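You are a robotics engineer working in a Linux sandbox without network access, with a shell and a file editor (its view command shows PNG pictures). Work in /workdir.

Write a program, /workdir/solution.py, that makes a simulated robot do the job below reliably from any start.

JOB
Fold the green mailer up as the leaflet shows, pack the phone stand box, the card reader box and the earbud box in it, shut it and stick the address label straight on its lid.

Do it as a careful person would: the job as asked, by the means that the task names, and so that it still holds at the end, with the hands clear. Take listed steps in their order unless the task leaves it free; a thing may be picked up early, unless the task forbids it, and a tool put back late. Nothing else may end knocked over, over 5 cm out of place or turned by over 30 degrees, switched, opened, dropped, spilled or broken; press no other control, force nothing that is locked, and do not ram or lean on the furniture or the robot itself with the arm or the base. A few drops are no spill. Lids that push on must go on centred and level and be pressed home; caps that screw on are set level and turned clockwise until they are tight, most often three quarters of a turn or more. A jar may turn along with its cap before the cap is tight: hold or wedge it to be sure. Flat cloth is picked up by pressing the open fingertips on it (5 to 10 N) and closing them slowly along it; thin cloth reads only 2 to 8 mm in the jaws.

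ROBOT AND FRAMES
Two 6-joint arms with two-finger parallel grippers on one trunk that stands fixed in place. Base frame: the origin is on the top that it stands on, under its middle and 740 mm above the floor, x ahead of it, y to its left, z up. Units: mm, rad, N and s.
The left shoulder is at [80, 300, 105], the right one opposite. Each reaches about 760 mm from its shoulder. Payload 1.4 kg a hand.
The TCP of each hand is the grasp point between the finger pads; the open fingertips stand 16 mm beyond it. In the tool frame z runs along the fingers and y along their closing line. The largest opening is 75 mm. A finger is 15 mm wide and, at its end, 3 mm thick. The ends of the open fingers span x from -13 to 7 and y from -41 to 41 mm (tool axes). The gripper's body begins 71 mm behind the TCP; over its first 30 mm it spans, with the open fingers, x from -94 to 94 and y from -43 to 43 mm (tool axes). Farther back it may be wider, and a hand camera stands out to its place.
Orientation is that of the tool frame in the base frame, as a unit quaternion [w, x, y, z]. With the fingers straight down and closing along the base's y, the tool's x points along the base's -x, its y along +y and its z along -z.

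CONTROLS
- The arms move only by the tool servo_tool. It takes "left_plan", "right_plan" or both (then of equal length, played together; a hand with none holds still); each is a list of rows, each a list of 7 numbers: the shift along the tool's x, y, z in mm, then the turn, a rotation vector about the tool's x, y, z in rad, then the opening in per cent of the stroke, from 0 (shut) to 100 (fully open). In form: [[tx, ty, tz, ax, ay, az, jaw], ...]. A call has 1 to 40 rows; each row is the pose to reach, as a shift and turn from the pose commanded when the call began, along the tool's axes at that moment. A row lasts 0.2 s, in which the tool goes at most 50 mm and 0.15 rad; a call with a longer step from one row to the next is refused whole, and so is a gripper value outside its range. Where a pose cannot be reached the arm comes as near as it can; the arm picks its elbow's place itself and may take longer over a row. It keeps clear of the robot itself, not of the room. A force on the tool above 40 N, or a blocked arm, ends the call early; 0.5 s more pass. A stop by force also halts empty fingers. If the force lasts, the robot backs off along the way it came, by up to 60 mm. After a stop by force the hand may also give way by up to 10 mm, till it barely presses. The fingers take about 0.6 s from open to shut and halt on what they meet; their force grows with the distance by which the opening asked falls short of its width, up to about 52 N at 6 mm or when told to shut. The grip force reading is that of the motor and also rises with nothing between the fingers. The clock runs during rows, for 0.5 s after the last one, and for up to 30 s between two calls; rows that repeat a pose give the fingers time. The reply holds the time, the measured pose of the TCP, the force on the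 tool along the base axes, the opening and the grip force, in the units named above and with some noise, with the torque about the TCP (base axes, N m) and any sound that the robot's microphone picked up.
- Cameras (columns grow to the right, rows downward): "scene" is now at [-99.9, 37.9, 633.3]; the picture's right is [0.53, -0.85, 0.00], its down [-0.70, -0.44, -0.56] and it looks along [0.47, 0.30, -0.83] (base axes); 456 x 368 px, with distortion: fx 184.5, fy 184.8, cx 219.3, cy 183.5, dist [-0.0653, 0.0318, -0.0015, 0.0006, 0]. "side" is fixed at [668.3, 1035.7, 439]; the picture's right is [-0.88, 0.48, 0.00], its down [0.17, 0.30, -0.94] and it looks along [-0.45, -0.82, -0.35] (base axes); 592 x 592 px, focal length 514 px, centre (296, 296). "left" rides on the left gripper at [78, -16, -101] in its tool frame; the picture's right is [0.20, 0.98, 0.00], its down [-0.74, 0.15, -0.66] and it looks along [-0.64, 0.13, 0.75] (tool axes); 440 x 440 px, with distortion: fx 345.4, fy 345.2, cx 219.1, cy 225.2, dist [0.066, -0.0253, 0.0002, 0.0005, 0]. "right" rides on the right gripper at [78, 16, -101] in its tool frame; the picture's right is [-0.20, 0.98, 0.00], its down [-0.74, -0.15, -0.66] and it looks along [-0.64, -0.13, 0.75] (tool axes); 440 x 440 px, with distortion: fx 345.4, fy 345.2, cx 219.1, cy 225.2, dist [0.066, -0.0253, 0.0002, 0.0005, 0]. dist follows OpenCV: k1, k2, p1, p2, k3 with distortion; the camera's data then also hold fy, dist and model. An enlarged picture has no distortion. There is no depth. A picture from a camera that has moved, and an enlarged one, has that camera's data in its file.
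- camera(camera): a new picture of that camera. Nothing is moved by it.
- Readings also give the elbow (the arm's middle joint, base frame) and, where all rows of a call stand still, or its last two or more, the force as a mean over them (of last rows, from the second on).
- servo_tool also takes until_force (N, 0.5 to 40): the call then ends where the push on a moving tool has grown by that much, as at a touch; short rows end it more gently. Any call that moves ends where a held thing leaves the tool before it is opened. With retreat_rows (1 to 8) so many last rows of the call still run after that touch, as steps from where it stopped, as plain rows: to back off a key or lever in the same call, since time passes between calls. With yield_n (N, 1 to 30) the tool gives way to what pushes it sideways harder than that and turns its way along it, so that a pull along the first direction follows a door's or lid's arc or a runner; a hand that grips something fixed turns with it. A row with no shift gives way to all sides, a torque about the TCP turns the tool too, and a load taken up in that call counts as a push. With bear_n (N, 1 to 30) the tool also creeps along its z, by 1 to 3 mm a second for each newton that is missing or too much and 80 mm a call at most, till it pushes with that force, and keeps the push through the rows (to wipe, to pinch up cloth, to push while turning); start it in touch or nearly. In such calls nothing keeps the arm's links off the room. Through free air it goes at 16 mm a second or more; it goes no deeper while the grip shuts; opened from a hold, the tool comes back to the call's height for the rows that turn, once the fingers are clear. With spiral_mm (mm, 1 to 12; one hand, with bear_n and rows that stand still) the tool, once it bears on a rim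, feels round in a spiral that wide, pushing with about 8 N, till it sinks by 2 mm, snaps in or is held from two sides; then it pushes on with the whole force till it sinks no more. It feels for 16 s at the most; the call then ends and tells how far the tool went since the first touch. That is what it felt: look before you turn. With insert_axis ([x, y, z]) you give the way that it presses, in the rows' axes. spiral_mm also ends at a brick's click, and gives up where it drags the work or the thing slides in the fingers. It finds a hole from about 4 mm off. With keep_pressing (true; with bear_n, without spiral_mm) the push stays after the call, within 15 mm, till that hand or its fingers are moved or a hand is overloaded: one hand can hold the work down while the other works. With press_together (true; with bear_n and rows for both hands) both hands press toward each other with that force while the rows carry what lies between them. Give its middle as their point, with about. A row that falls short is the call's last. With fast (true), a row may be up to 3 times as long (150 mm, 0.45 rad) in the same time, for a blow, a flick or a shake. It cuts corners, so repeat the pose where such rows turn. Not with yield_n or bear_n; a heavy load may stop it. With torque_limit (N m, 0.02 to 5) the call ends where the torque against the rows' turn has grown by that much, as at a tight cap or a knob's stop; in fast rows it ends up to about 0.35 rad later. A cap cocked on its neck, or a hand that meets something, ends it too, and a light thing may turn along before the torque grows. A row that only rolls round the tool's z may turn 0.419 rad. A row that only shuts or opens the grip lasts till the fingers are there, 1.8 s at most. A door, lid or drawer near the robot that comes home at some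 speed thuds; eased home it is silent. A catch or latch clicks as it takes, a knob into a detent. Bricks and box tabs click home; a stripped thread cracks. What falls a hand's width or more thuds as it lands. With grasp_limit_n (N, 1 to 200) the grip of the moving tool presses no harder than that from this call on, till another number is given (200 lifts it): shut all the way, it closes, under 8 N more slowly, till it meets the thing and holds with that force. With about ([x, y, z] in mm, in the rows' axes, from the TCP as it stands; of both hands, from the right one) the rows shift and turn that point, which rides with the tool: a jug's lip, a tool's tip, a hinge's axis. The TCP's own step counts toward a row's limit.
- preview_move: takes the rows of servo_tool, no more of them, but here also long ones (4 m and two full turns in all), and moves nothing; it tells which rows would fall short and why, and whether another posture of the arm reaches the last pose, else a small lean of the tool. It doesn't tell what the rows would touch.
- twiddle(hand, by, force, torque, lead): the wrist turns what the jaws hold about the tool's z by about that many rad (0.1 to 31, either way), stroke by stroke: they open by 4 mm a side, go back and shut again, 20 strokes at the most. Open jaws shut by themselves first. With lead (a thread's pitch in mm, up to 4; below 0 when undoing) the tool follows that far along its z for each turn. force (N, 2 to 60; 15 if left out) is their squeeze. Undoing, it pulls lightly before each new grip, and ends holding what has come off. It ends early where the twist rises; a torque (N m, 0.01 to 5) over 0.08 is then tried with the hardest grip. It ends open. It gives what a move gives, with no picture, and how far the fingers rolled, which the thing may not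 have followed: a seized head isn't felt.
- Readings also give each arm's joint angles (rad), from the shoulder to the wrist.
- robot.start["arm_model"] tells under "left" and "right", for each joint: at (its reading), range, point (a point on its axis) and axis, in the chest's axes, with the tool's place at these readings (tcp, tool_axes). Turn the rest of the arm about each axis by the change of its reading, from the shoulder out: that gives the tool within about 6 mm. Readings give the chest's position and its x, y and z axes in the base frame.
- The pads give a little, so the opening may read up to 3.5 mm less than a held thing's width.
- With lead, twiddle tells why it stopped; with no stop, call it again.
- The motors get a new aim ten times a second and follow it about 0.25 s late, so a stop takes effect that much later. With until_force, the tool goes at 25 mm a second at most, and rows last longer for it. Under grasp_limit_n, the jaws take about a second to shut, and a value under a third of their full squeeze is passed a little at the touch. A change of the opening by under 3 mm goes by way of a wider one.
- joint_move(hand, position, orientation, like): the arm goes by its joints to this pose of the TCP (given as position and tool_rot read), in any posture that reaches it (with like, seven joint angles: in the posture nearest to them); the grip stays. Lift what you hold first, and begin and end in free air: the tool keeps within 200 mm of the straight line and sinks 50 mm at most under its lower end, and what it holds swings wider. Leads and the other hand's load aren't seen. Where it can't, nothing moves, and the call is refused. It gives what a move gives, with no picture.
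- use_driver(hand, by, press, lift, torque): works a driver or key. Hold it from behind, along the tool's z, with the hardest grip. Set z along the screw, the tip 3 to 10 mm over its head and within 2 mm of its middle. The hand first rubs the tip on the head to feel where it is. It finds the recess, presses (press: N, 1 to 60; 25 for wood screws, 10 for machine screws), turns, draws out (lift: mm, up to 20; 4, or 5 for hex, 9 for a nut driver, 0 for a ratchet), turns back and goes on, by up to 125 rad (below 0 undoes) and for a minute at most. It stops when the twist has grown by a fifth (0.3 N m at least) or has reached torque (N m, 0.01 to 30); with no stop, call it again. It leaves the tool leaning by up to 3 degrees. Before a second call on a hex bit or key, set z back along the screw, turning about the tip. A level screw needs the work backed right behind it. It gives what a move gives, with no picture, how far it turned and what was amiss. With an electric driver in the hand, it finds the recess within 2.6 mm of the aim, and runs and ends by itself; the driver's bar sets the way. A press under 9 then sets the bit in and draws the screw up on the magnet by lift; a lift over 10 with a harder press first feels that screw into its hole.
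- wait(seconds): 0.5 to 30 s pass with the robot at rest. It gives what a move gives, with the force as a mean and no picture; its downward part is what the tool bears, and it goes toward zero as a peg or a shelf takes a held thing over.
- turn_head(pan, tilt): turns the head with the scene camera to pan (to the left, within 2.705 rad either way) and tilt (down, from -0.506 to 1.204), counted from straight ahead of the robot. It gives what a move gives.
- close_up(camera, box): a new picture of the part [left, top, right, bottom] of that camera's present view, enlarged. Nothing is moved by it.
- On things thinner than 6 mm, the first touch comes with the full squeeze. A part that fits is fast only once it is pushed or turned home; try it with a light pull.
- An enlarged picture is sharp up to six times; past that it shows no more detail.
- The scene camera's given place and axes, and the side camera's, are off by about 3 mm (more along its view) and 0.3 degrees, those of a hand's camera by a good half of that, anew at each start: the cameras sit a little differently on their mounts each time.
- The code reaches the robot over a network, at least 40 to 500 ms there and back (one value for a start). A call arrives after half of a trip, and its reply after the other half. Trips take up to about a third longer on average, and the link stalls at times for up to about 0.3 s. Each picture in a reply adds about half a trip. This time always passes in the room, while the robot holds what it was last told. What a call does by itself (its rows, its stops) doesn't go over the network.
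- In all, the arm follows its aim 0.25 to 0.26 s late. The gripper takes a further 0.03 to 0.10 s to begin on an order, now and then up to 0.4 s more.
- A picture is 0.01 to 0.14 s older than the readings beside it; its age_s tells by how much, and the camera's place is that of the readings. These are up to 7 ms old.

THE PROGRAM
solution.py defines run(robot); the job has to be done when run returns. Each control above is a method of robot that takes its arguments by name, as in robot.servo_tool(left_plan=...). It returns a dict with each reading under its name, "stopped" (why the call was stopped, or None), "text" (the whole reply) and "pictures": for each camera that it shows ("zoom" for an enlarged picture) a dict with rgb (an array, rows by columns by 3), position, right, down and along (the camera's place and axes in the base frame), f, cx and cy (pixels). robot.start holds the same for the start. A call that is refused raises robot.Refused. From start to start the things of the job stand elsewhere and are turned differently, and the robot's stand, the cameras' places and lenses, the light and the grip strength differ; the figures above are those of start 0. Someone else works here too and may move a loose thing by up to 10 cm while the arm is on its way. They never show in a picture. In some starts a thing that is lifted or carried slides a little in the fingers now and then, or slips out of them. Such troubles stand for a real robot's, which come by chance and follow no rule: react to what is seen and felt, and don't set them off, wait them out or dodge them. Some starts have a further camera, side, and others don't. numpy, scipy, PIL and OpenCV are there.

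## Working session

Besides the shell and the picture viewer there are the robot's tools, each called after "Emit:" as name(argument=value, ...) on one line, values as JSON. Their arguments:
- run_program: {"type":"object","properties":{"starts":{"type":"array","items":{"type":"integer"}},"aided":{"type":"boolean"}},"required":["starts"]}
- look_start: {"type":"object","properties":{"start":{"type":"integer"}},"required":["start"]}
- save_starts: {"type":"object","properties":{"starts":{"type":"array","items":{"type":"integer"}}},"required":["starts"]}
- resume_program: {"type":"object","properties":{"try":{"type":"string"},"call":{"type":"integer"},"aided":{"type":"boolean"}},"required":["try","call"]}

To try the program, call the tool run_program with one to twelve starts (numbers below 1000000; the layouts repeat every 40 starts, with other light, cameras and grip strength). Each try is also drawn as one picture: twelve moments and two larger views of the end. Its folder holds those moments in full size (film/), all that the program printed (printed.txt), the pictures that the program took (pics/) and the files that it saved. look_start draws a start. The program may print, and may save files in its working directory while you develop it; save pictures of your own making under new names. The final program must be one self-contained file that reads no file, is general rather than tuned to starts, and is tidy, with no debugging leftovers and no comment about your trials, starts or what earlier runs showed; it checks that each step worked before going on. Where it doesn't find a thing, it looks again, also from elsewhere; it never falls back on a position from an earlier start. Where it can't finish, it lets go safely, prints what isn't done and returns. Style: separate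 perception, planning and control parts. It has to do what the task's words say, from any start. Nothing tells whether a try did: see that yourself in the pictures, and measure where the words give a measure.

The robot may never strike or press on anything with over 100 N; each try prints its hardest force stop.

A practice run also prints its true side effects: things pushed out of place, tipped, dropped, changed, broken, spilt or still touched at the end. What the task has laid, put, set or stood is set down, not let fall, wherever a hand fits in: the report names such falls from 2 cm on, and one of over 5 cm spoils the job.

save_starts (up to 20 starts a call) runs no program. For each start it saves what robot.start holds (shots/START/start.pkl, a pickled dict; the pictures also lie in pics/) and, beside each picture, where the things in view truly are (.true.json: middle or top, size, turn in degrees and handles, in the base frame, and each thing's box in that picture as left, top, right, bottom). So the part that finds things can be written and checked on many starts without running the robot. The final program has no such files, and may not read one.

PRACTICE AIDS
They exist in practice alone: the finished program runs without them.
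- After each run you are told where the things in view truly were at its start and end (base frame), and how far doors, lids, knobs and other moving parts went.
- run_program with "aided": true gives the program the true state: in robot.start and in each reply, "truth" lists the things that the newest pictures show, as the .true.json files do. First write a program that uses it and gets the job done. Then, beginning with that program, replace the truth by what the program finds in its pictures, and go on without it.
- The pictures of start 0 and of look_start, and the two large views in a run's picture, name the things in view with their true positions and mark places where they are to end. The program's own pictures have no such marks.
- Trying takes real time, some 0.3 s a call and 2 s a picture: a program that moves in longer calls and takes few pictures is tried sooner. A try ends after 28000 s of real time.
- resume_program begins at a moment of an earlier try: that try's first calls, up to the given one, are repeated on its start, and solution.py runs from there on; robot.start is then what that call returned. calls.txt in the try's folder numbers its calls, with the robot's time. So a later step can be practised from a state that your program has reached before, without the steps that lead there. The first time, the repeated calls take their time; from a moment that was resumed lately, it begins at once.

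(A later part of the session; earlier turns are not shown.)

```bash
cd /workdir/dev; sed -n 421,700p p5_moves.py
```

```text
    return best


def work_side(stations):
    """On which side of the mailer's middle line a move ends."""
    return 1 if apply(stations[-1].pose, (0, 0, TIP))[1] > 0 else -1


def from_side(stations, side):
    """The same stations with the hand on one side of the mailer's middle line."""
    stations[0].bias = np.where(side * (stations[0].poses @ [0, 0, -80, 1])[:, 1] >= 0, stations[0].bias, np.inf)
    return stations


def plan_pinch(room, angles, name):
    for most in (55, 46, 38, 30):
        plan = plan_move(room, lambda side: [pinch(name, angles, along, most) for along in FLAPS[name][1]])
        if plan:
            return plan
    return None


def plan_fold_back(room, angles, most):
    """The lid sweeps over the floor, so the other hand holds the flat side wall next to the push."""
    def holds(stations, side):
        return hold_down(room, [(x, -side * y) for y in (120, 140, 160) for x in (10, 30, -15)], stations)
    return plan_move(room, lambda side: [fold_back(angles, -side * along, reach, most) for along in (78, 45) for reach in (115, 146)], holds)


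def plan_bend_front(room, angles):
    for most in (153, 149, 145):
        plan = plan_move(room, lambda side: [bend_front(angles, room.place, most)])
        if plan:
            return plan
    return None


def plan_crease_back(room, angles):
    def holds(stations, side):
        s, places = -work_side(stations), [(-82, 80), (-82, 50), (-90, 80), (-88, 125), (-88, 150), (-82, 0), (-82, -80), (-88, -140)]
        return hold_down(room, [(x, y * s) for x, y in places], [each for each in stations if each.tag in ("grip", "up")], "back")

    if min(room.card_clearance(room.place, {**angles, "back": a}) for a in (4, 10, 20, 35, 55)) < 2:
        return None
    for most in (100, 90):
        plan = plan_move(room, lambda side: [from_side(crease_back(angles, room.place, most), s) for s in (1, -1)], holds)
        if plan:
            return plan
    return None


def plan_ear(room, angles, name):
    s = SIDES[name[-1]]
    return plan_move(room, lambda side: [fold_ear(angles, name)],
                     lambda stations, side: hold_down(room, [(0, 0), (0, -30 * s), (20, -30 * s), (0, -60 * s), (20, -60 * s)], stations))


def plan_side(room, angles, tag, variants):
    """The other hand holds the floor, or the far side wall while that lies flat."""
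    s = SIDES[tag]
    far = angles.get("outer" + opposite(tag), 0)
    places = [(x, -y * s) for y in (20, 45, 70) for x in (0, 25)] + [(x, -125 * s) for x in (0, 25) if far < 10]
    return plan_move(room, variants, lambda stations, side: hold_down(room, places, stations))


def plan_curl(room, angles, tag):
    return plan_side(room, angles, tag, lambda side: [curl_side(angles, tag)])


def plan_roll(room, angles, tag):
    """A back wall that leans out keeps its ear too high for the roll, so the other hand stands it up."""
    def variants(side):
        return [roll_side({**angles, "back": 90}, tag)]

    if angles["back"] < 85 and angles["inner" + opposite(tag)] + angles["top" + opposite(tag)] < 150:
        return plan_move(room, variants, lambda stations, side: hold_ear(angles, "back ear" + opposite(tag), stations))
    return plan_side(room, angles, tag, variants)


def plan_wing(room, angles, name, goal=160.0):
    s = SIDES[name[-1]]
    return plan_move(room, lambda side: [fold_wing(angles, name, goal)],
                     lambda stations, side: hold_down(room, [(x, -y * s) for y in (20, 50) for x in (20, 0, 35)], stations))


def plan_bend_tuck(room, angles):
    """The other hand holds the mailer down by the pile in it."""
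    return plan_move(room, lambda side: [bend_tuck(angles, s, 106) for s in (1, -1)],
                     lambda stations, side: hold_down(room, [PILE[:2, 3]], stations, "pile"))


def plan_tuck_in(room, angles):
    def variants(side):
        return [tuck_in(angles, finger) for finger in (1, -1)]

    plan = plan_move(room, variants, lambda stations, side: back_stop(stations))
    if not plan and (plan := plan_move(room, variants)):
        plan.cost += GOOD_PLAN
    return plan


SHUT = {"back": 90, "lid": 90, "tuck": 90, "wing+": 92, "wing-": 92}
LABEL_SPOT = (-1.0, 17.0)  # where the leaflet has the label's middle


def label_source(room):
    """Where the label lies, in the mailer's frame."""
    return inv(room.place) @ room.things["label"].pose @ shift(2 * EZ)


def plan_label(room, angles):
    """Plans to take the label to the shut lid. The other hand holds it down while the first comes free."""
    angles = {**angles, **SHUT}
    targets = [flat_pose(*LABEL_SPOT, yaw, face("lid", angles, (-190, 0))[0][2]) for yaw in (-np.pi / 2, np.pi / 2)]

    def holds(stations, side):
        off = np.sign(apply(stations[-4].pose, (0, 0, TIP))[:2] - LABEL_SPOT)
        return hold_down(room, [LABEL_SPOT - off * xy for xy in ((0, 0), (0, 33), (30, 0), (30, 33))], stations[-4:], "lid")
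    return plan_move(room, lambda side: [carry_label(angles, label_source(room), targets)], holds)


def plan_dab(room, angles):
    angles = {**angles, **SHUT}
    return plan_move(room, lambda side: [dab_label(angles, face("lid", angles, (-190, 0))[0][2])])


def plan_finish(room, angles):
    """Plans to shut the lid, if it can then be labelled where it is."""
    return plan_label(room, angles) and plan_tuck_in(room, angles)


def apart(a, b):
    """How far the mailer's parts go between two places, roughly."""
    return np.hypot(*(a - b)[:2, 3]) + 150 * abs(wrap(yaw_of(a) - yaw_of(b)))


def berths(room, angles, liked, planner, rng, effort):
    """Places for the mailer at which a planner succeeds: the liked ones, then others wherever both arms reach, the near and good ones first.

    Boxes that lie there do not count. The planner is asked about so many of those others at the most."""
    bare, poor = room.without(*ITEMS), []

    def free(each):
        return (place for place in sorted(each, key=lambda place: apart(room.place, place)) if bare.card_clearance(place, angles) > 5)

    def rated(each):
        return ((plan.cost, place) for place in each if (plan := planner(room.at(place))))

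    def scattered(count):
        spots = rng.uniform((130, -420, -np.pi), (480, 420, np.pi), (count, 3))
        reach = np.array([np.linalg.norm(spots[:, :2] - kin.base[:2], axis=1) for kin in room.kins.values()])
        return free(flat_pose(*spot) for spot in spots[(reach.min(0) > 180) & (reach.max(0) < 770)])

    others = rated(itertools.islice(itertools.chain.from_iterable(map(scattered, (200, 600, 1800, 3600))), effort))
    for group in itertools.chain(([each] for each in rated(free(liked))), iter(lambda: list(itertools.islice(others, 3)), [])):
        for cost, place in sorted(group, key=lambda each: each[0] + apart(room.place, each[1]) / 250):
            if cost < GOOD_PLAN:
                yield place
            else:
                poor.append((cost, place))
    yield from (place for _, place in sorted(poor, key=lambda each: each[0]))


def mailer_path(room, angles, goal):
    """Places, close together, by which the mailer gets to a goal with its front wall in reach all the way; or None."""
    least, held = min(room.card_clearance(room.place, angles) - 0.5, 2), slide_by_wall(angles, [goal])[3]

    def passable(place):
        held.place = place
        return room.card_clearance(place, angles) >= least and any(np.isfinite(room.rate(hand, held, slice(None))[0]).any() for hand in HANDS)

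    def leg(a, b):
        path = [blend(a, b, t) for t in np.linspace(0, 1, 2 + int(apart(a, b) / 35))[1:]]
        return path if all(map(passable, path)) else None

    def options(a):
        ends = [goal] + [shift((x, y, 0)) @ a @ flat_pose(0, 0, yaw) for x, y, yaw in itertools.product((-45, 0, 45), (-45, 0, 45), (-0.35, 0, 0.35))]
        return [(10 + apart(a, b), b, lambda b=b: leg(a, b)) for b in ends]

    legs = best_first(room.place, options, lambda place: apart(place, goal) - 0.01, 500) if passable(goal) else None
    return legs and [place for each in legs for place in each]


def plan_slide(room, angles, path):
    """Plans to move the mailer as far along a path as one grip allows."""
    for count in sorted({int(np.ceil(share * len(path))) for share in (1, 0.8, 0.62, 0.45, 0.3, 0.15)}, reverse=True):
        plan = plan_move(room, lambda side: [slide_by_wall(angles, path[:count])])
        if plan:
            return plan
    return None


def plan_transfer(room, angles, name, targets, rise=40 * EZ):
    """Plans to put a box down at one of some poses in the base frame."""
    box, back = room.things[name], inv(room.place)

    def variants(side):
        stations = transfer(angles, box.size, back @ box.pose, [back @ T for T in targets], rise)
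        stations[3].swing = np.inf
        return [stations]
    return plan_move(room.without(name), variants)


def can_grip(room, angles, name):
    box = room.things[name]
    return bool(plan_move(room.without(name), lambda side: [transfer(angles, box.size, inv(room.place) @ box.pose, [np.eye(4)], EZ)[:3]]))


def plan_pack(room, angles, name):
    return plan_transfer(room, angles, name, [room.place @ PILE @ flat_pose(0, 0, yaw, room.filled) for yaw in (0, np.pi)], 12 * EX + (78 - room.filled) * EZ)


def lookouts(room, angles, hand, mount, aims, distances, rng, balls=(), count=400):
    """True joint angles, well clear of everything, at which a hand's camera looks down at one of some points."""
    turned = ANY_AXES[rng.integers(len(ANY_AXES), size=5 * count)]
    sight = unit(mount[:3, :3] @ [0, -0.25, 1])
    turned = turned[(turned @ sight)[:, 2] < -0.6][:count]
    spots = mount[:3, 3] + rng.uniform(*distances, (len(turned), 1)) * sight
    T = poses_at(turned, np.asarray(aims)[rng.integers(len(aims), size=len(turned))], spots)
    kin = room.kins[hand]
    q = kin.solve(T)[0]
    q = q[(kin.slack(T) > 0.1) & (np.abs(q[:, 4] - np.pi / 2) < 1.1) & (T[:, 2, 3] > 110)]
    if not len(q):
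        return q
    centres = arm_balls(kin, q, FULL)
    return q[np.minimum(clearance(centres, room.solids(angles)), robot_clearance(kin, centres, balls)) >= FAR - 1]


def blank_points(place, angles):
    return np.vstack([apply(T, np.c_[PANELS[name].outline, np.zeros(len(PANELS[name].outline))]) for name, T in panel_poses(place, angles).items()])


def distance_to_blank(xy, places):
    """How far some points lie from the flat blank at the nearest of some places."""
    points = np.c_[xy, np.zeros(len(xy))]
    return np.min([((apply(inv(place), points)[:, :2] @ FAN) - extents).max(1) for place in places for extents in CardShape.extents.values()], 0)


def parking(room, ground, name, places):
    """Poses on bare table where a box is out of the way of a blank at some places."""
    box, xy = room.things[name], np.column_stack(grid(np.arange(75, 700, 25), np.arange(-750, 751, 25)))
    away = distance_to_blank(xy, places) - box.radius
    free = np.min([np.linalg.norm(xy - thing.middle[:2], axis=1) - thing.radius for thing in room.things.values() if thing is not box], 0, initial=1e3)
    cost = np.linalg.norm(xy - box.middle[:2], axis=1) / 400 + 4 * np.exp(-away / 35) + unhandiness(room, xy)
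    cost[(ground.room_at(xy) < box.radius + 5) | (free < box.radius + 25) | (away < 20)] = np.inf
    return [flat_pose(*xy[i], yaw) for i in np.argsort(cost)[:30:3] if np.isfinite(cost[i]) for yaw in np.arange(4) * np.pi / 4]


def unhandiness(room, xy):
    """How badly some points lie for the hands."""
    reach = np.min([np.abs(np.linalg.norm(xy - kin.base[:2], axis=1) - 300) for kin in room.kins.values()], 0)
    return (reach / 130) ** 4 + 4 * np.exp((100 - np.linalg.norm(xy, axis=1)) / 40)


def plan_drag(room, angles, name):
    """Plans to draw a box that cannot be gripped towards a handier place."""
    box, (length, bearing) = room.things[name], grid((50, 90, 130), np.radians(np.arange(0, 360, 20)))
    ways = length[:, None] * np.c_[np.cos(bearing), np.sin(bearing), 0 * bearing]
    cost, rest = np.log(0.3 + unhandiness(room, (box.middle + ways)[:, :2])) + length / 400, room.without(name)
    least = min(rest.standing_room(angles, box) - 1, 8)
    for way in ways[np.argsort(cost)[:25]]:
        if all(rest.standing_room(angles, Box(shift(way * t) @ box.pose, box.size)) > least for t in (0.2, 0.4, 0.6, 0.8, 1)):
            plan = plan_move(room, lambda side: [drag(room, angles, name, way)])
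            if plan:
                return plan
    return None
```

```bash
cd /workdir/dev; cat p3_ctl.py p2_arm.py; cat paper.py pp.sh v.sh
```

```text
# ----------------------------------------------------------------------------
# Control, part 1: moving the arms
# ----------------------------------------------------------------------------

LAG = np.array([0.7, 3.0, 1.5, 10, 9.5, 8]) * 1e-3  # by how much friction keeps each turning joint behind its aim
NO_FORCE = np.zeros(3)


class Trouble(Exception):
    """A step did not work."""


def read_pose(reply, hand):
    w, x, y, z = reply[hand + "_tool_rot"]
    return pose(Rotation.from_quat([x, y, z, w]).as_matrix(), reply[hand + "_position"])


class Goal:
    """A true tool pose, a jaw opening, and the force that a spot of the tool is to exert there. None keeps what was."""

    def __init__(self, pose=None, opening=None, force=NO_FORCE, spot=(0, 0, TIP)):
        self.pose, self.opening, self.force, self.spot = pose, opening, force, spot


class Arm:
    """What is known of one arm: its readings, and the aim that it was last given."""

    def __init__(self, hand, start):
        self.hand = hand
        self.kin = Kinematics(start["arm_model"][hand], np.array(start["chest position"]))
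        self.heading = np.zeros(6)
        self.q = self.kin.rest.copy()
        self.read(start)
        self.aim_here()
        self.jaw = min(self.opening, FULL)
        self.mount = inv(self.read_pose) @ View(start["pictures"][hand]).pose

    def read(self, reply):
        q = np.array(reply[self.hand + "_joint angles"])[JOINTS]
        self.heading = np.clip(self.heading + (q - self.q) / 0.004, -1, 1)
        self.q, self.read_pose = q, read_pose(reply, self.hand)
        self.opening = reply[self.hand + "_gripper_width"]
        self.grip = reply[self.hand + "_finger_force"]
        self.force = np.array(reply[self.hand + "_force"])

    def aim_here(self):
        self.q_aim, self.sent = self.q.copy(), self.read_pose
        self.trim, self.drive, self.give = np.zeros((3, 6))

    def regain(self):
        """In free air: where the tool rests far from its aim, the robot's own aim is not the one on record."""
        meant = self.kin.as_read(self.q_aim)
        if np.dot(gap(meant, self.read_pose), (1, 100)) > 22:
            print("   REGAIN", self.hand, np.round(gap(meant, self.read_pose), 3))
            self.sent = self.read_pose @ inv(meant) @ self.sent
            return True
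        return False

    @property
    def true_q(self):
        return self.q + self.kin.departure(self.q, self.heading)

    @property
    def pose(self):
        """Where the tool truly is."""
        return self.kin.forward(self.true_q)

    @property
    def aim(self):
        return self.kin.true_pose(self.q_aim)

    @property
    def tip(self):
        return apply(self.pose, (0, 0, TIP))

    def camera(self, q, heading, errors):
        """Where the hand's camera is at some readings, if the arm errs so."""
        tool = self.kin.frame_for(errors) @ self.kin.as_read(q + self.kin.departure(q, heading, errors))
        return tool @ self.mount @ pose(rot(errors[27:30]), errors[24:27])

    def softness(self, spot):
        """The matrix that turns a force at a spot of the tool into the mm that it gives."""
        levers = self.kin.levers(self.q, spot)
        return levers.T @ (levers / STIFFNESS[:, None]) / 1000


class Arms:
    """Moves both arms along paths of true tool poses."""

    def __init__(self, robot):
        self.robot = robot
        self.arm = {hand: Arm(hand, robot.start) for hand in HANDS}
        self.reply, self.clicks = robot.start, 0

    def __getitem__(self, hand):
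        return self.arm[hand]

    def take(self, reply):
        self.reply = reply
        self.clicks += "click" in reply.get("text", "")
        if "left_position" in reply:
            for arm in self.arm.values():
                arm.read(reply)
        return reply

    def wait(self, seconds):
        self.take(self.robot.wait(seconds=seconds))

    def move(self, paths, step=30.0, turn=0.12, hold=0, **options):
        """Runs paths {hand: [Goal, ...]} side by side in straight pieces. Returns None, or why the move ended early."""
        stops = {}
        for hand, path in paths.items():
            arm = self.arm[hand]
            stops[hand] = [(arm.aim, arm.give, arm.jaw)]
            for goal in path:
                T, _, jaw = stops[hand][-1]
                T = T if goal.pose is None else goal.pose
                give = arm.kin.yielding(arm.kin.inverse(T), goal.force, goal.spot)
                stops[hand].append((T, give, jaw if goal.opening is None else goal.opening))
        rows = {hand: [] for hand in paths}
        for i in range(1, max(len(s) for s in stops.values())):
            ends = {hand: (s[min(i, len(s)) - 1], s[min(i, len(s) - 1)]) for hand, s in stops.items()}
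            gaps = [gap(a[0], b[0]) for a, b in ends.values()]
            count = max(1, *(int(np.ceil(max(d / step, a / turn) - 1e-3)) for d, a in gaps))
            for hand, (a, b) in ends.items():
                for t in np.arange(1, count + 1) / count:
                    q = self.arm[hand].kin.inverse(blend(a[0], b[0], t))
                    rows[hand].append((q, a[1] + (b[1] - a[1]) * t, a[2] + (b[2] - a[2]) * t))
        return self.play({hand: r + r[-1:] * hold for hand, r in rows.items()}, **options)

    def play(self, rows, holding=False, **options):
        """Runs rows {hand: [(joint readings, the joints' give, opening), ...]} of equal length.

        Where a thing leaves the fingers, they go on unless they are to keep holding it."""
        for _ in range(1000):
            rows = self.within_limits(rows)
            why = self.send({hand: each[:40] for hand, each in rows.items()}, **options)
            done = 40
            if why:
                if "left the tool" not in why or (holding and min(self.arm[hand].opening for hand in rows) < 0.8):
                    return why
                done = int(re.search(r"row (\d+)", why)[1])
                for hand, each in rows.items():
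                    self.arm[hand].jaw = each[min(done, len(each)) - 1][2]
                done = max(min(done, len(each) - 1), 1)
            rows = {hand: each[done:] for hand, each in rows.items()}
            if not any(rows.values()):
                break
        return None

    def send(self, rows, **options):
        plans, last = {}, {}
        for hand, each in rows.items():
            arm, plans[hand + "_plan"] = self.arm[hand], []
            for q, give, jaw in each:
                arm.drive = np.clip(arm.drive + (q - arm.q_aim) / 0.003, -1, 1)
                arm.trim = arm.trim * np.exp(-np.abs(q - arm.q_aim).max())
                arm.q_aim, arm.give, arm.jaw = q, give, jaw
                last[hand] = arm.kin.as_read(np.clip(q + give + arm.trim + LAG * arm.drive, arm.kin.low + 0.025, arm.kin.high - 0.025))
                D = inv(arm.sent) @ last[hand]
                plans[hand + "_plan"].append([*map(float, D[:3, 3]), *map(float, rotvec(D[:3, :3])), float(np.clip(100 * jaw / FULL, 0, 100))])
        try:
            reply = self.take(self.robot.servo_tool(**plans, **options))
        except self.robot.Refused as refusal:
            for arm in self.arm.values():
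                sent = arm.sent
                arm.aim_here()
                arm.sent = sent
            return str(refusal)
        short = [line for line in reply["text"].splitlines() if "out of reach" in line or "short by" in line]
        for hand, arm in self.arm.items():
            arm.sent = last.get(hand, arm.sent)
            if reply["stopped"] or any(line.startswith(hand) for line in short):
                arm.aim_here()
        return reply["stopped"] or (short[0] if short else None)

    def within_limits(self, rows):
        """The same rows, with more put in wherever a step would be too long."""
        def fill(a, b):
            share = 0
            for hand in rows:
                ends = np.array([a[hand][0] + a[hand][1], b[hand][0] + b[hand][1]])
                distance, angle = gap(*self.arm[hand].kin.forward(ends))
                share = max(share, distance / 38, angle / 0.105, np.abs(ends[0] - ends[1]).max() / 0.2)
            if share <= 1:
                return [b]
            count = int(np.ceil(share))
            parts = [{h: tuple(u + (v - u) * i / count for u, v in zip(a[h], b[h])) for h in rows} for i in range(count + 1)]
            return [row for pair in zip(parts, parts[1:]) for row in fill(*pair)]

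        done = [{hand: (self.arm[hand].q_aim, self.arm[hand].give, self.arm[hand].jaw) for hand in rows}]
        for row in zip(*rows.values()):
            done += fill(done[-1], dict(zip(rows, row)))
        return {hand: [row[hand] for row in done[1:]] for hand in rows}

    def settle(self, hands, tries=3, tolerance=0.8):
        """Trims the aims in free air until the tools stand where they are wanted."""
        for _ in range(tries):
            off = [self.arm[h] for h in hands if np.linalg.norm(self.arm[h].tip - apply(self.arm[h].aim, (0, 0, TIP))) > tolerance]
            if not off:
                break
            for arm in off:
                arm.trim = np.clip(arm.trim + 0.7 * (arm.q_aim - arm.q), -0.03, 0.03)
            self.play({arm.hand: [(arm.q_aim, arm.give, arm.jaw)] * 2 for arm in off})


# ----------------------------------------------------------------------------
# The arms' model. Joint vectors and poses may be stacked along leading axes.
# ----------------------------------------------------------------------------

JOINTS = [0, 1, 3, 4, 5, 6]
TIP = 16.0
FULL = 75.0
STIFFNESS = np.array([250, 450, 450, 25, 25, 20.0])  # N m for each rad that a joint is held off its aim
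# Sections of a finger, from its tip back: z, least x, thickness.
FINGER = np.array([(TIP, -5, 3), (-5, -24, 7), (-30, -46, 16), (-42, -61, 21), (-54, -94, 25), (-66, -94, 25)])


def finger_points(opening, side):
    """Corner points of one finger in the tool frame, section by section."""
    return np.array([[(x, side * (opening / 2 + t), z) for x in (back, 7) for t in (0, thick)] for z, back, thick in FINGER])


class Kinematics:
    """The chain as the readings give it, and the errors by which the true arm departs from it."""

    UPPER, FORE, CRANK, WRIST, HAND, ASIDE = 264.0, 245.0, 60.0, 74.0, 166.2, 44.0
    # Spread of: joint offsets, sag per N m, play with the last turn, play with gravity, camera shift and turn,
    # base shift and tilt, and of what is left over, which holds only near one posture.
    SPREAD = np.concatenate([[.013, .013, .016, .045, .03, .045], [1e-5, .002, .002, .012, .015, .01], [.002] * 6,
                             [1e-5, 1e-5, 1e-5, .005, .004, .006], [1.5] * 3, [.003] * 3, [2] * 3, [.008, .012], [.0015] * 3, [.003] * 3])
    LOCAL = slice(35, None)

    def __init__(self, model, chest):
        self.rest = np.array(model["at"])[JOINTS]
        self.low, self.high = np.array(model["range"])[JOINTS].T
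        self.base = np.array([*(np.array(model["point"][0]) + chest)[:2], model["point"][1][2] + chest[2]])
        self.side = np.sign(self.base[1])
        self.adopt(np.zeros(len(self.SPREAD)))

    def adopt(self, errors):
        self.errors, self.frame = errors, self.frame_for(errors)

    def frame_for(self, errors):
        """How the whole arm is displaced: so that the joints' offsets leave the tool about where it is read at rest."""
        ends = self.as_read(self.rest + np.outer((0, 1), errors[:6]))[:, :3, 3]
        return shift(errors[30:33] + ends[0] - ends[1]) @ turn_about(self.base, [*errors[33:35], 0])

    def chain(self, q):
        """The true tool's pose, and each joint's place and axis."""
        T, places, turns = self.plain_chain(q)
        return self.frame @ T, apply(self.frame, places), turns @ self.frame[:3, :3].T

    def as_read(self, q):
        return self.plain_chain(q)[0]

    def plain_chain(self, q):
        q = np.asarray(q, float)
        a, b, c, d, e, f = np.moveaxis(q[..., None], -2, 0)
        out = np.cos(a) * EX - self.side * np.sin(a) * EY
        across = np.cross(EZ, out)

        def along(angle):
            return np.sin(angle) * out + np.cos(angle) * EZ

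        under = along(b + c + d + np.pi / 2)
        shoulder = self.base + 20 * out
        elbow = shoulder + self.UPPER * along(b)
        wrist = elbow + self.FORE * along(b + c) - self.CRANK * along(b + c + np.pi / 2)
        centre = wrist + self.WRIST * along(b + c + d)
        z = np.sin(e) * along(b + c + d) - self.side * np.cos(e) * across
        x = np.cos(f) * under - self.side * np.sin(f) * np.cross(z, under)
        T = np.zeros(q.shape[:-1] + (4, 4))
        T[..., :3, :] = np.stack([x, np.cross(z, x), z, centre + self.HAND * z + self.ASIDE * x], -1)
        T[..., 3, 3] = 1
        places = np.stack([self.base + 0 * out, shoulder, elbow, wrist, centre, centre], -2)
        return T, places, np.stack([0 * out - self.side * EZ, across, across, across, -self.side * under, -self.side * z], -2)

    def forward(self, q):
        return self.chain(q)[0]

    def solve(self, T):
        """The true joint angles that give a tool pose, and by how many mm it lies beyond reach."""
        T = inv(self.frame) @ T
        x, z = T[..., :3, 0], T[..., :3, 2]
        centre = T[..., :3, 3] - self.HAND * z - self.ASIDE * x - self.base
        heading = np.arctan2(centre[..., 1], centre[..., 0])
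        out = np.stack([np.cos(heading), np.sin(heading), 0 * heading], -1)
        pitch = np.arctan2(dot(z, out), z[..., 2]) % (2 * np.pi)
        under = np.cos(pitch)[..., None] * out - np.sin(pitch)[..., None] * EZ
        r = dot(centre, out) - 20 - self.WRIST * np.sin(pitch)
        h = centre[..., 2] - self.WRIST * np.cos(pitch)
        fore, span = np.hypot(self.FORE, self.CRANK), np.hypot(r, h)
        bend = np.arccos(np.clip((span ** 2 - self.UPPER ** 2 - fore ** 2) / (2 * self.UPPER * fore), -1, 1))
        b = np.arctan2(r, h) - np.arctan2(fore * np.sin(bend), self.UPPER + fore * np.cos(bend))
        c = bend + np.arctan2(self.CRANK, self.FORE)
        e = np.arccos(np.clip(-self.side * dot(z, np.cross(EZ, out)), -1, 1))
        f = np.arctan2(-self.side * dot(x, np.cross(z, under)), dot(x, under))
        return np.stack([-self.side * heading, b, c, pitch - b - c, e, f], -1), span - self.UPPER - fore

    def levers(self, q, spot):
        """How a spot of the tool moves with each joint, mm for each rad."""
        T, places, turns = self.chain(q)
        return np.cross(turns, (T[..., :3, :] @ np.r_[spot, 1])[..., None, :] - places)

    def yielding(self, q, force, spot):
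        """How far the soft joints give when a spot of the tool exerts a force."""
        return self.levers(q, spot) @ force / 1000 / STIFFNESS

    def gravity(self, q):
        """Rough torque of the arm's weight on each joint, N m."""
        T, places, turns = self.plain_chain(q)
        masses = np.array([0, 1.2, 1.0, 0.45, 0.35, 0.7])
        centres = places.copy()
        centres[..., 1:3, :] = (places[..., 1:3, :] + places[..., 2:4, :]) / 2
        centres[..., 3, :] = places[..., 4, :]
        centres[..., 5, :] = T[..., :3, :] @ np.array([-38, 0, -90, 1])
        beyond = np.cumsum(masses[::-1])[::-1, None]
        lever = np.cumsum((centres * masses[:, None])[..., ::-1, :], -2)[..., ::-1, :] - beyond * places
        return 9.81e-3 * (turns[..., 1] * lever[..., 0] - turns[..., 0] * lever[..., 1])

    def departure(self, q, heading=0.0, errors=None):
        """True joint angles less the read ones; heading tells which way each joint last turned."""
        e = self.errors if errors is None else errors
        load = self.gravity(q)
        return e[:6] + e[6:12] * load + e[12:18] * heading + e[18:24] * np.tanh(load / 0.03) + e[self.LOCAL]

    def true_pose(self, q, heading=0.0):
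        return self.forward(q + self.departure(q, heading))

    def inverse(self, T):
        """The joint readings that put the true tool at T, or as near as the joints' ranges allow."""
        true = self.solve(T)[0]
        return np.clip(true - self.departure(true - self.errors[:6]), self.low, self.high)

    def slack(self, T):
        """How far a pose lies within the joints' ranges and the arm's reach, rad."""
        true, beyond = self.solve(T)
        q = true - self.errors[:6]
        return np.minimum(np.minimum(q - self.low, self.high - q).min(-1), -(beyond + 8) / 100)
"""paper run: planning only. usage: paper.py start|ckfile [firsttag]"""
from lib2 import *
from t72 import label_of
exec(open('/workdir/dev/e.py').read())
W={'w':2.0}
def send(s,rows,**o):
    for h,e in rows.items():
        a=s.arm[h]; a.q_aim,a.give,a.jaw=e[-1]; a.q=a.q_aim.copy(); a.opening=a.jaw if a.jaw>0.5 else W['w']*W.get(h,0)
    W['t']=W.get('t',0)+0.2*len(e)+1
Arm.regain=lambda s:False; Arms.send=send; Arms.wait=lambda s,t:W.__setitem__('t',W.get('t',0)+t); Arms.settle=lambda *a,**k:None
class PE(Eyes):
    def track(s,*a,**k): return True
    fit=find_box=sees_top=track
    Ground.add=lambda *a:None
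    hand_view=head_view=whole_view=turn_head=lambda s,*a:None
    doubt=lambda s,n:0
def wrapw(name,w):
    f=getattr(Hands,name)
    def g(s,plan,*a):
        W['w']=w(s,*a); W[plan.hand]=1; W[other(plan.hand)]=0
        return f(s,plan,*a)
    setattr(Hands,name,g)
_th=Hands.take_hold
def th(s,h,*a): W['w']=2.0; W[h]=1; W[other(h)]=4.5*(a[-1]=='ear'); return _th(s,h,*a)
Hands.take_hold=th
wrapw('transfer',lambda s,n:ITEMS[n].size[1]); wrapw('pinch',lambda s,*a:50); wrapw('take_label',lambda s:0); wrapw('roll',lambda s,t:9); wrapw('fold',lambda s,*a:0); wrapw('drag',lambda s,*a:0)
class PX(X):
    def press(s,h,T,f,spot=None): s.step(h,[Goal(T)]); return T
    def trace(s,*a): pass
    def seat_tabs(s,*a): s.let_go(); return True
    def look(s,*a,**k): s.refresh()
    def look_round(s): s.refresh()
    def locate(s,*a): s.refresh()
    def confirm(s,h,least):
        s.expect({n:max(a+6,s.angles[n]) for n,a in least.items()})
        if 'back ear+' in least: s.expect({'back':s.angles['back']-10*(s.angles['back']>60)})
        if least.get('back')==25: s.expect({'back':44})
        for n in least:
            if 'ear' in n: s.expect({n:87})
    def snap(s,*a,**k): pass
    tell=obs=snap
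    def shows(s,*a): return not s.failures
    def slide(s,plan): X.slide(s,plan); P=s.room.place; print('    slid',plan.hand,np.round(P[:2,3]),'%.0f'%np.degrees(yaw_of(P)))
    def fetch(s,n,p):
        a=s.eyes.belief[n]; r=X.fetch(s,n,p); print('    fetch',n[:5],np.round(a[:2]),r,np.round(s.eyes.belief[n][:2])); return r
    def do(s,tag,f,*a,tries=4,go_on=False):
        if tag in s.done or tag=='survey': return
        s.arms.robot=type('R',(),{'Refused':KeyError})
        t=time.time(); s.attempt(f,*a,tries=min(tries,3)); s.done.append(tag); P=s.room.place
        print('DONE',tag,np.round(P[:2,3]),'%.0f'%np.degrees(yaw_of(P)),'cpu %.0f sim %.0f'%(time.time()-t,W.get('t',0)),flush=True)
        s.robot=s.arms.robot=s.eyes.robot=None; dump((s,0,{}),'/tmp/pp/%s_%s.pkl'%(NAME,tag.replace(' ','_')))
        if tag==os.environ.get('LAST'): sys.exit()
    @staticmethod
    def get(robot,v=0): return robot
def from_ck(f):
    c=undump(f)[0]; adapt(c); fix(c); c.__class__=PX; c.eyes.__class__=PE; c.verbose=int(os.environ.get('V',0)); c.refresh(); return c
if __name__=='__main__':
    os.makedirs('/tmp/pp',exist_ok=True); os.chdir('/tmp/pp'); f=sys.argv[1]; NAME=f.split('/')[-2][-7:] if 'runs' in f else f.split('/')[-1].split('_')[0]
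    try: main(from_ck(f))
    except Trouble as e: print('FAIL',e)
#!/bin/sh
# paper runs from real surveys: pp.sh starts...
cd /workdir/dev; for s in "$@"; do echo $s; done | OMP_NUM_THREADS=1 xargs -P2 -I{} sh -c 'timeout ${TO:-280} python3 paper.py $(ls /workdir/runs/*_start{}/ck_survey* | tail -1) > /tmp/pp{}.txt 2>&1'
for s in "$@"; do echo "== $s"; python3 - <<P
import re
o=''
for l in open('/tmp/pp$s.txt'):
    m=re.match(r'DONE (.*?) \[ *(-?\d+)\. +(-?\d+)\.\] (\S+) cpu (\d+) sim (\d+)',l)
    if m: o+='%s%s%s '%(m[1].replace('turn_ear_','').replace('ront ear','e').replace('ack ear','e').replace('_side_','').replace('turn_wing_','').replace('lift_','l').replace('stand_','s')[:9],'(%s,%s,%s)'%m.group(2,3,4) if o[-1:] in '>f' else '','[%ss]'%m[5] if int(m[5])>9 else '')
    elif 'slid' in l: o+='>'
    elif 'fetch' in l: o+='f'
    else: o+='\n  '+l.strip()[:140]+'\n'
print(o)
P
done
#!/bin/sh
# short view: v.sh run starts...
r=$1; shift; for s in "$@"; do python3 - <<P
import re
o='== $s '; last=''
for l in open('/workdir/runs/${r}_start$s/log.txt'):
    m=re.match(r'DONE (.*?) call (\d+) t=(\d+) cpu=(\d+) \[ *(-?\d+)\. +(-?\d+)\.\] (\S+)',l)
    if m: o+='%s@%s '%(m[1].replace('turn_ear_','').replace('ront ear','e').replace('ack ear','e').replace('_side_','').replace('turn_wing_','').replace('lift_','l').replace('stand_','s')[:9],m[2]); last='t=%s cpu=%s'%(m[3],m[4])
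    elif re.match(r'[a-z_]+: ',l): o+='[%s] '%l.split(': ',1)[1].strip()[:55]
    elif re.match(r'MISS|  STOP|  IN |   REGAIN|\w+Error',l) and 'left the tool' not in l: o+='{%s} '%l.strip()[:110]
print(o,last)
P
done
```

```bash
cd /workdir/dev; cat p7_eyes.py
```

```text
# ----------------------------------------------------------------------------
# Perception, part 2: what is believed about the things, the arms and the cameras
# ----------------------------------------------------------------------------

ITEMS = {"phone stand box": BoxShape("red", (100, 45, 17)), "card reader box": BoxShape("yellow", (70, 40, 17)),
         "earbud box": BoxShape("purple", (55, 55, 20))}
FEEDER, LEAFLET = (120, 118, 75), (420, 195, 270)
LABEL = BoxShape("white", (100, 92, 0.2), FEEDER[2])
LABEL_AHEAD = 37.0  # how far the label's middle lies from the feeder's, along the label's y
SHAPES = {"mailer": CARD_SHAPE, "label": LABEL, **ITEMS}


class Belief:
    """Named lists of numbers with their joint covariance."""

    def __init__(self):
        self.slot, self.mean, self.doubt = {}, np.zeros(0), np.zeros((0, 0))
        self.sought, self.met = np.zeros(0, int), np.zeros(0, bool)  # in the last fit: whose edge each point was, and if it was found

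    def __contains__(self, name):
        return name in self.slot

    def __getitem__(self, name):
        return self.mean[self.slot[name]]

    def spread(self, name):
        return np.sqrt(np.diag(self.doubt)[self.slot[name]])

    def put(self, name, values, spread, part=slice(None)):
        """Sets values afresh, forgetting what was known of them."""
        if name not in self.slot:
            self.slot[name] = len(self.mean) + np.arange(len(values))
            self.mean, self.doubt = np.pad(self.mean, (0, len(values))), np.pad(self.doubt, (0, len(values)))
        at = self.slot[name][part]
        self.mean[at], self.doubt[at], self.doubt[:, at] = values, 0, 0
        self.doubt[at, at] = np.square(spread)

    def forget(self, name):
        del self.slot[name]

    def blur(self, name, spread, part=slice(None), keep=1.0):
        """Adds doubt to some values, after shrinking them to a share."""
        at = self.slot[name][part]
        self.mean[at] *= keep
        self.doubt[at] *= keep
        self.doubt[:, at] *= keep
        self.doubt[at, at] += np.square(spread)

    def sensitivity(self, source, eye):
        """How a camera shifts and turns, in its own axes, with all the values; eye(errors) gives its pose."""
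        errors, H = self[source], np.zeros((6, len(self.mean)))
        back = inv(eye(errors))
        for at, step in zip(self.slot[source], np.eye(len(errors)) * 1e-5):
            D = back @ eye(errors + step)
            H[:, at] = np.r_[D[:3, 3], D[2, 1], D[0, 2], D[1, 0]] / 1e-5
        return H

    def fit(self, view, name, rough=False):
        """Fits a thing to a picture, and takes over what that tells if the fit is good."""
        shape, camera, values = SHAPES[name], view.eye(self[view.source]), self[name]
        H = np.vstack([self.sensitivity(view.source, view.eye), np.eye(len(self.mean))[self.slot[name]]])
        L = np.linalg.cholesky(H @ self.doubt @ H.T + 1e-10 * np.eye(len(H)))

        def model(z):
            y = L @ z
            return camera @ pose(rot(y[3:6]), y[:3]), shape.poses(values + y[6:])

        z = fit_outline(view, shape, model, np.zeros(len(H)), 9) if rough else np.zeros(len(H))
        if shape is CARD_SHAPE:
            z, doubt, parts, met = best_fit(view, shape, model, fit_edges(view, shape, model, z, (12, 7, 4))[0] if rough else z)
        else:
            z, doubt, parts, met = fit_edges(view, shape, model, z, (7, 4, 2.5, 2))
        good = met.sum() >= max(15, 0.5 * len(met)) and np.abs(z).max() < 5
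        if good:
            gain = self.doubt @ np.linalg.solve(L, H).T
            self.mean = self.mean + gain @ z
            self.doubt = self.doubt + gain @ (doubt - np.eye(len(z))) @ gain.T
            view.pose = view.eye(self[view.source])
        self.sought, self.met = parts, met
        return good


def top_view(view, image, height, low, high, cell):
    """An image of a view as seen from above on a level plane, rows along x, and where the view shows that plane."""
    x, y = np.meshgrid(np.arange(low[0], high[0], cell), np.arange(low[1], high[1], cell), indexing="ij")
    uv = view.project(np.stack([x, y, 0 * x + height], -1))
    return view.sample(image, uv), view.clear(uv)


def search_mailer(view, cell=5.0, radius=66):
    """Where the flat blank best covers the green in a picture, and what share of it is seen there."""
    low = np.array([-500.0, -1000.0])
    green, clear = top_view(view, view.colour("green"), CARD, low, (1000, 1000), cell)
    votes, best = (np.where(green > 0.04, 1, -1) * clear).astype(np.float32), (0, None)
    for yaw in np.radians(np.arange(0, 360, 5)):
        stamp = np.zeros((2 * radius + 1,) * 2, np.float32)
        for panel in PANELS.values():
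            cv2.fillPoly(stamp, [np.round((panel.outline @ rot(EZ * yaw)[:2, :2].T)[:, ::-1] / cell + radius).astype(np.int32)], 1)
        _, score, _, at = cv2.minMaxLoc(cv2.matchTemplate(votes, stamp, cv2.TM_CCORR) / stamp.sum())
        if score > best[0]:
            best = score, [*(low + (np.array(at[::-1]) + radius) * cell), wrap(yaw)]
    return best[1], best[0]


def search_box(view, shape, near=None):
    """Where patches of a box's colour and of about its size lie, the likeliest or nearest first."""
    mask = ((view.colour(shape.colour) > 0.06) & (view.blocked == 0)).astype(np.uint8)
    count, _, stats, middles = cv2.connectedComponentsWithStats(cv2.morphologyEx(mask, cv2.MORPH_CLOSE, np.ones((3, 3))))
    found, half = [], shape.size[2] / 2
    for area, middle in zip(stats[1:, 4], view.ground(middles[1:], shape.foot + half) if count > 1 else ()):
        whole = cv2.contourArea(cv2.convexHull(view.project(middle + shape.corners - EZ * half).astype(np.float32)))
        if 0.3 < area / max(whole, 1) < 1.8 and np.linalg.norm(middle[:2]) < 1100:
            found.append((abs(np.log(area / whole)) if near is None else np.linalg.norm(middle[:2] - near[:2]), *middle[:2]))
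    return [np.array(each[1:]) for each in sorted(found)]


def feeder_side(view, xy, yaw):
    """The label's yaw at which its feeder best covers the dark grey round it, and what share of the feeder is that grey."""
    def patch(shape, T):
        mask = np.zeros_like(view.blocked)
        cv2.fillConvexPoly(mask, cv2.convexHull(view.project(apply(T, shape.corners)).astype(np.int32)), 1)
        return (mask > 0) & (view.blocked == 0)

    label = patch(LABEL, LABEL.poses([*xy, yaw])["box"])
    if not label.any():
        return yaw, 0.0
    dark = (view.light < 0.5 * np.percentile(view.light[label], 90)) & (view.shares[..., 2] > view.shares[..., 0] - 0.01) & (view.colour("green") < 0.04)
    yaws = yaw + np.arange(4) * np.pi / 2
    bodies = [patch(BoxShape(None, FEEDER), flat_pose(*xy, a) @ shift(-LABEL_AHEAD * EY)) & ~label for a in yaws]
    best = np.argmax([(2 * dark[body] - 1).sum() for body in bodies])
    return wrap(yaws[best]), dark[bodies[best]].sum() / max(bodies[best].sum(), 1)


def feeder_solids(place):
    return {"feeder": Box(place, FEEDER), "label": Box(place @ shift((0, LABEL_AHEAD, LABEL.foot - 2)), (*LABEL.size[:2], 4))}


class Ground:
    """A map of where bare table has been seen."""

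    CELL, LOW, HIGH = 8.0, np.array([-600.0, -1000.0]), np.array([1000.0, 1000.0])

    def __init__(self, view, place):
        """Learns the table's colour from beside the blank."""
        uv = view.project(apply(place, [(x, y, 0) for x in np.arange(-300, 100, 10) for y in np.arange(-260, 261, 10)]))[None]
        shares = view.sample(view.shares, uv)[view.clear(uv) & (view.sample(view.colour("green"), uv) < 0.03) & (view.sample(view.shares[..., 0] - view.shares[..., 2], uv) > 0.03)]
        self.tint = np.median(shares - shares[:, 1:2], 0)
        self.bare, self.white = np.zeros((2, *np.ceil((self.HIGH - self.LOW) / self.CELL).astype(int)), bool)
        self.front = place[:3, 0]

    def add(self, view):
        off = np.linalg.norm(view.shares - view.shares[..., 1:2] - self.tint, axis=2).astype(np.float32)
        off, clear = top_view(view, off, 0, self.LOW, self.HIGH, self.CELL)
        self.bare |= cv2.morphologyEx((clear & (off < 0.035)).astype(np.uint8), cv2.MORPH_OPEN, np.ones((3, 3))) > 0
        self.white |= clear & (top_view(view, view.colour("white"), 0, self.LOW, self.HIGH, self.CELL)[0] > 0.02)

    def cells(self, xy):
        return np.clip(np.round((np.asarray(xy)[..., :2] - self.LOW) / self.CELL).astype(int), 0, np.array(self.bare.shape) - 1)

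    def outline(self):
        """The table's outline: the hull of the larger bare patches."""
        _, patches, stats, _ = cv2.connectedComponentsWithStats(self.bare.astype(np.uint8))
        cells = np.argwhere(self.bare & (stats[patches, 4] > 80))
        return cv2.convexHull((self.LOW + cells * self.CELL).astype(np.float32))

    def fixtures(self):
        """The leaflet's stand, and the walls that may rise from the table's back and ends."""
        middle, size, angle = cv2.minAreaRect(self.outline())
        table, cells = flat_pose(*middle, np.radians(angle)), np.argwhere(self.white)
        on_table = (np.abs(apply(inv(table), np.c_[self.LOW + cells * self.CELL, np.zeros(len(cells))])[:, :2]) < np.array(size) / 2 - 25).all(1)
        white = np.zeros(self.white.shape, np.uint8)
        white[tuple(cells[on_table].T)] = 1
        white = cv2.morphologyEx(cv2.morphologyEx(white, cv2.MORPH_CLOSE, np.ones((7, 7))), cv2.MORPH_OPEN, np.ones((5, 5)))
        _, patches, stats, _ = cv2.connectedComponentsWithStats(white)
        sheet = self.LOW + np.argwhere(patches == 1 + np.argmax(np.r_[stats[1:, 4], 0])) * self.CELL
        sheet, seen = np.c_[sheet, np.zeros(len(sheet))], len(sheet) > 350
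        ways = np.array([sign * table[:3, int(size[1] < size[0])] for sign in (1, -1)])
        front = ways[np.argmax(ways @ (table[:3, 3] - sheet.mean(0) if seen else self.front))]
        along, found = np.cross(front, EZ), {}
        for name, out, reach in (("back wall", -front, min(size) / 2), ("end wall", along, max(size) / 2), ("other end wall", -along, max(size) / 2)):
            found[name] = Solid(pose(axes(out, x=EZ), table[:3, 3] + out * reach), rectangle(4000, 4000), 20, 2000)
        if seen:
            foot = np.percentile(sheet @ front, 99.5) + self.CELL
            ends = np.percentile(sheet[sheet @ front > foot - 70] @ along, (0, 100))
            spare = 10 + max(0, LEAFLET[0] - np.ptp(ends))
            found["leaflet"] = Solid(pose(np.column_stack([front, EZ, along]), foot * front),
                                     [(0, 0), (-0.7 * LEAFLET[1], LEAFLET[2]), (-LEAFLET[1], 0)], ends[0] - spare, ends[1] + spare)
        return found

    def room_at(self, xy):
        """How far bare table reaches all round some points."""
        distance = cv2.distanceTransform(self.bare.astype(np.uint8), cv2.DIST_L2, 3) * self.CELL
        return distance[tuple(np.moveaxis(self.cells(xy), -1, 0))]


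def best_yaw(view, shape, xy):
    patches, yaws = Patches(view, shape.colour, 110), np.radians(np.arange(0, 180, 9))
    return yaws[np.argmin([(patches.misses(shape, view.pose, shape.poses([*xy, yaw])) ** 2).sum() for yaw in yaws])]


class Eyes:
    """Takes pictures and keeps the belief up to date with them."""

    def __init__(self, arms):
        self.arms, self.robot, self.belief = arms, arms.robot, Belief()
        self.belief.put("scene", np.zeros(6), [2.5, 2.5, 5, .005, .005, .005])
        for hand in HANDS:
            self.belief.put(hand, arms[hand].kin.errors, Kinematics.SPREAD)
        self.posture = {hand: arms[hand].q for hand in HANDS}
        self.head = self.robot.start["pictures"]["scene"]

    def prepared(self, view, source, eye):
        """A view from the best-known place of its camera, with the robot blocked out."""
        view.source, view.eye, view.pose = source, eye, eye(self.belief[source])
        for hand in HANDS:
            arm, doubt = self.arms[hand], min(2.5 + 400 * self.belief.spread(hand)[:3].min(), 12)
            view.block_hand(arm.pose, arm.opening, 3.5 if hand == source else doubt)
            balls = np.c_[arm_balls(arm.kin, arm.true_q, arm.opening), RADII][RADII > 9]
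            view.block_balls(np.vstack([balls[-9:] if hand == source else balls + [0, 0, 0, doubt / 2], [(*arm.kin.base[:2], z, 45) for z in (20, 60)]]))
        view.block_balls(POLE[:-2])
        return view

    def scene_view(self, picture):
        view = View(picture)
        given = view.pose
        return self.prepared(view, "scene", lambda errors: given @ pose(rot(errors[3:]), errors[:3]))

    def hand_view(self, hand, picture=None):
        picture = picture or self.arms.take(self.robot.camera(camera=hand))["pictures"][hand]
        arm = self.arms[hand]
        q, heading, keep = arm.q, arm.heading, np.exp(-np.linalg.norm(arm.q - self.posture[hand]) / 0.6)
        self.belief.blur(hand, Kinematics.SPREAD[Kinematics.LOCAL] * np.sqrt(1 - keep ** 2), Kinematics.LOCAL, keep)
        self.posture[hand] = q
        return self.prepared(View(picture), hand, lambda errors: arm.camera(q, heading, errors))

    def turn_head(self, point):
        pan = np.clip(np.arctan2(point[1], point[0] + 160), -2.7, 2.7)
        self.arms.take(self.robot.turn_head(pan=float(pan), tilt=float(min(np.arctan2(630, np.hypot(point[0] + 100, point[1])), 1.2))))
        return self.whole_view()

    def whole_view(self):
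        self.head = self.arms.take(self.robot.camera(camera="scene"))["pictures"]["scene"]
        return self.scene_view(self.head)

    def head_view(self, point, radius):
        """An enlarged picture of a ball, from the head."""
        points = point + radius * np.vstack([np.eye(3), -np.eye(3)[:2]])
        head = View(self.head)
        if not head.shows(head.project(points), 0).all():
            head = self.turn_head(point)
        uv = np.clip(head.project(points), 0, head.size)
        half = min(max(np.ptp(uv, axis=0).max() / 2, 36), head.size.min() / 2)
        middle = np.clip((uv.min(0) + uv.max(0)) / 2, half, head.size - half)
        box = [int(v) for v in (*(middle - half), *(middle + half))]
        return self.scene_view(self.arms.take(self.robot.close_up(camera="scene", box=box))["pictures"]["zoom"])

    def fit(self, view, name, rough=False):
        good = self.belief.fit(view, name, rough)
        self.recall(self.belief)
        return good

    def find_box(self, view, name):
        """Looks for a box anywhere in a picture; one from the head is enlarged for it."""
        shape, known = SHAPES[name], name in self.belief
        for xy in search_box(view, shape, self.belief[name] if known else None)[:3]:
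            if shape is LABEL and feeder_side(view, xy, best_yaw(view, shape, xy))[1] < 0.5:
                continue
            close = self.head_view(np.r_[xy, shape.foot], 0.5 * shape.size[0] + 50) if view.source == "scene" else view
            xy = [*search_box(close, shape, xy), xy][0]
            yaw, was = best_yaw(close, shape, xy), self.belief[name][2] if known else 0.0
            yaw = was + wrap(yaw - was, np.pi / 2 if shape.size[0] == shape.size[1] else np.pi)
            before = copy.deepcopy(self.belief)
            self.belief.put(name, [*xy, feeder_side(close, xy, yaw)[0] if shape is LABEL else yaw], [12, 12, 0.2])
            if self.fit(close, name, rough=shape is not LABEL):
                return True
            self.recall(before)
        return False

    def sees_top(self, view, name, T):
        """Whether most of a box's top, in some pose, shows the box's colour."""
        shape = SHAPES[name]
        x, y = np.meshgrid(*[np.linspace(-0.4, 0.4, 9) * size for size in shape.size[:2]])
        uv = view.project(apply(T, np.stack([x, y, 0 * x + shape.size[2]], -1)))
        shown = view.sample(view.colour(shape.colour), uv)[view.clear(uv)]
        return len(shown) > 10 and np.mean(shown > 0.05) > 0.4

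    def find_blank(self, view):
        place, share = search_mailer(view)
        if share < 0.3:
            return False
        self.belief.put("mailer", np.r_[place, np.zeros(len(CARD_SHAPE.creases))], np.r_[10, 10, 0.06, np.full(len(CARD_SHAPE.creases), 0.1)])
        self.ground = Ground(view, self.place)
        self.ground.add(view)
        return self.fit(self.head_view(apply(self.place, (-60, 0, 0)), 240), "mailer")

    def track(self, view, worked=()):
        """Fits the mailer to a picture. Panels that are not where they were thought to be are sought all round their creases.

        So are those just worked on, if the picture does not show them. A mailer that fits nowhere near is sought farther off."""
        self.belief.blur("mailer", [0.5, 0.5, 0.003], slice(3))
        before = copy.deepcopy(self.belief)
        good = self.fit(view, "mailer")
        for part, name in enumerate(CARD_SHAPE.creases, 1):
            met = self.belief.met[self.belief.sought == part]
            if (met.sum() < max(8, 0.75 * len(met)) if name in worked else good and len(met) >= 10 and met.mean() < 0.3):
                if self.seek_panel(view, name, before, good):
                    good = True
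                elif good and met.sum() < 0.5 * len(met):
                    self.belief.put("mailer", before["mailer"][2 + part], before.spread("mailer")[2 + part], 2 + part)
        if not good and len(self.belief.met) >= 30:
            self.belief.blur("mailer", [40, 40, 0.15], slice(3))
            good = self.fit(view, "mailer", rough=True) and self.belief.met.sum() > max(50, 0.6 * len(self.belief.met))
            if not good:
                self.recall(before)
        return good

    def seek_mailer(self, view):
        """Looks for the mailer, folded as it was, well away from where it lay."""
        patches, before, values = Patches(view, "green", 32), copy.deepcopy(self.belief), self.belief["mailer"]
        tried = values[:3] + np.array(list(itertools.product(range(-105, 106, 35), range(-105, 106, 35), (-0.6, -0.3, 0, 0.3, 0.6))))
        misses = [np.square(patches.misses(CARD_SHAPE, view.pose, CARD_SHAPE.poses(np.r_[place, values[3:]]), 1.5)).sum() for place in tried]
        for place in tried[np.argsort(misses)[:3]]:
            self.belief.put("mailer", place, [25, 25, 0.2], slice(3))
            if self.fit(view, "mailer", rough=True) and self.belief.met.mean() > 0.6:
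                return True
            self.recall(copy.deepcopy(before))
        return False

    def seek_panel(self, view, name, before, good):
        """Tries a crease at all its angles. If one fits clearly better, the picture is fitted anew from the belief before it."""
        at, tried, scores = CARD_SHAPE.creases.index(name), np.arange(-30, 140, 3.0), []
        values, fitted = self.belief["mailer"], self.belief
        beyond = [3 + i for i, each in enumerate(CARD_SHAPE.creases) if PANELS[each].parent == name]
        values[beyond] = before["mailer"][beyond]
        for values[3 + at] in tried:
            scores.append(agreement(Edges(view, CARD_SHAPE, view.pose, CARD_SHAPE.poses(values)).met(2.5 if good else 6)))
        self.belief = copy.deepcopy(before)
        self.belief.put("mailer", tried[np.argmax(scores)], 5, 3 + at)
        better = self.fit(view, "mailer") and agreement(self.belief.met) > agreement(fitted.met) + 10
        met = self.belief.met[self.belief.sought == 1 + at]
        if better and met.sum() >= max(8, 0.6 * len(met)):
            before.put("mailer", self.belief["mailer"][3 + at], 5, 3 + at)
            return True
        self.recall(fitted)
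        view.pose = view.eye(fitted[view.source])
        return False

    def doubt(self, name):
        """By how many degrees a crease's angle is in doubt."""
        return self.belief.spread("mailer")[3 + CARD_SHAPE.creases.index(name)]

    def recall(self, belief):
        self.belief = belief
        for hand in HANDS:
            self.arms[hand].kin.adopt(belief[hand])

    def expect(self, angles=(), spread=3.0, place=None, slip=0.0):
        """Takes note of what a move should have done to the mailer, and by how many mm that may have slipped."""
        if slip:
            folded, spreads = np.abs(self.belief["mailer"][3:]) > 8, self.belief.spread("mailer")[3:]
            self.belief.blur("mailer", np.where(folded, 3.0 * (spreads < 6), 1.2 * (spreads < 2)), slice(3, None))
        for name in angles:
            self.belief.put("mailer", angles[name], spread, 3 + CARD_SHAPE.creases.index(name))
        if place is not None:
            self.belief.put("mailer", [*place[:2, 3], yaw_of(place)], np.zeros(3), slice(3))
        self.belief.blur("mailer", [slip, slip, slip / 120], slice(3))

    def solids(self):
        """The loose things that have been found."""
        found = {name: Box(shape.poses(self.belief[name])["box"], shape.size) for name, shape in ITEMS.items() if name in self.belief}
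        return {**found, **feeder_solids(flat_pose(*self.belief["label"]) @ shift(-LABEL_AHEAD * EY))} if "label" in self.belief else found

    @property
    def place(self):
        return flat_pose(*self.belief["mailer"][:3])

    @property
    def angles(self):
        return dict(zip(CARD_SHAPE.creases, self.belief["mailer"][3:]))
```

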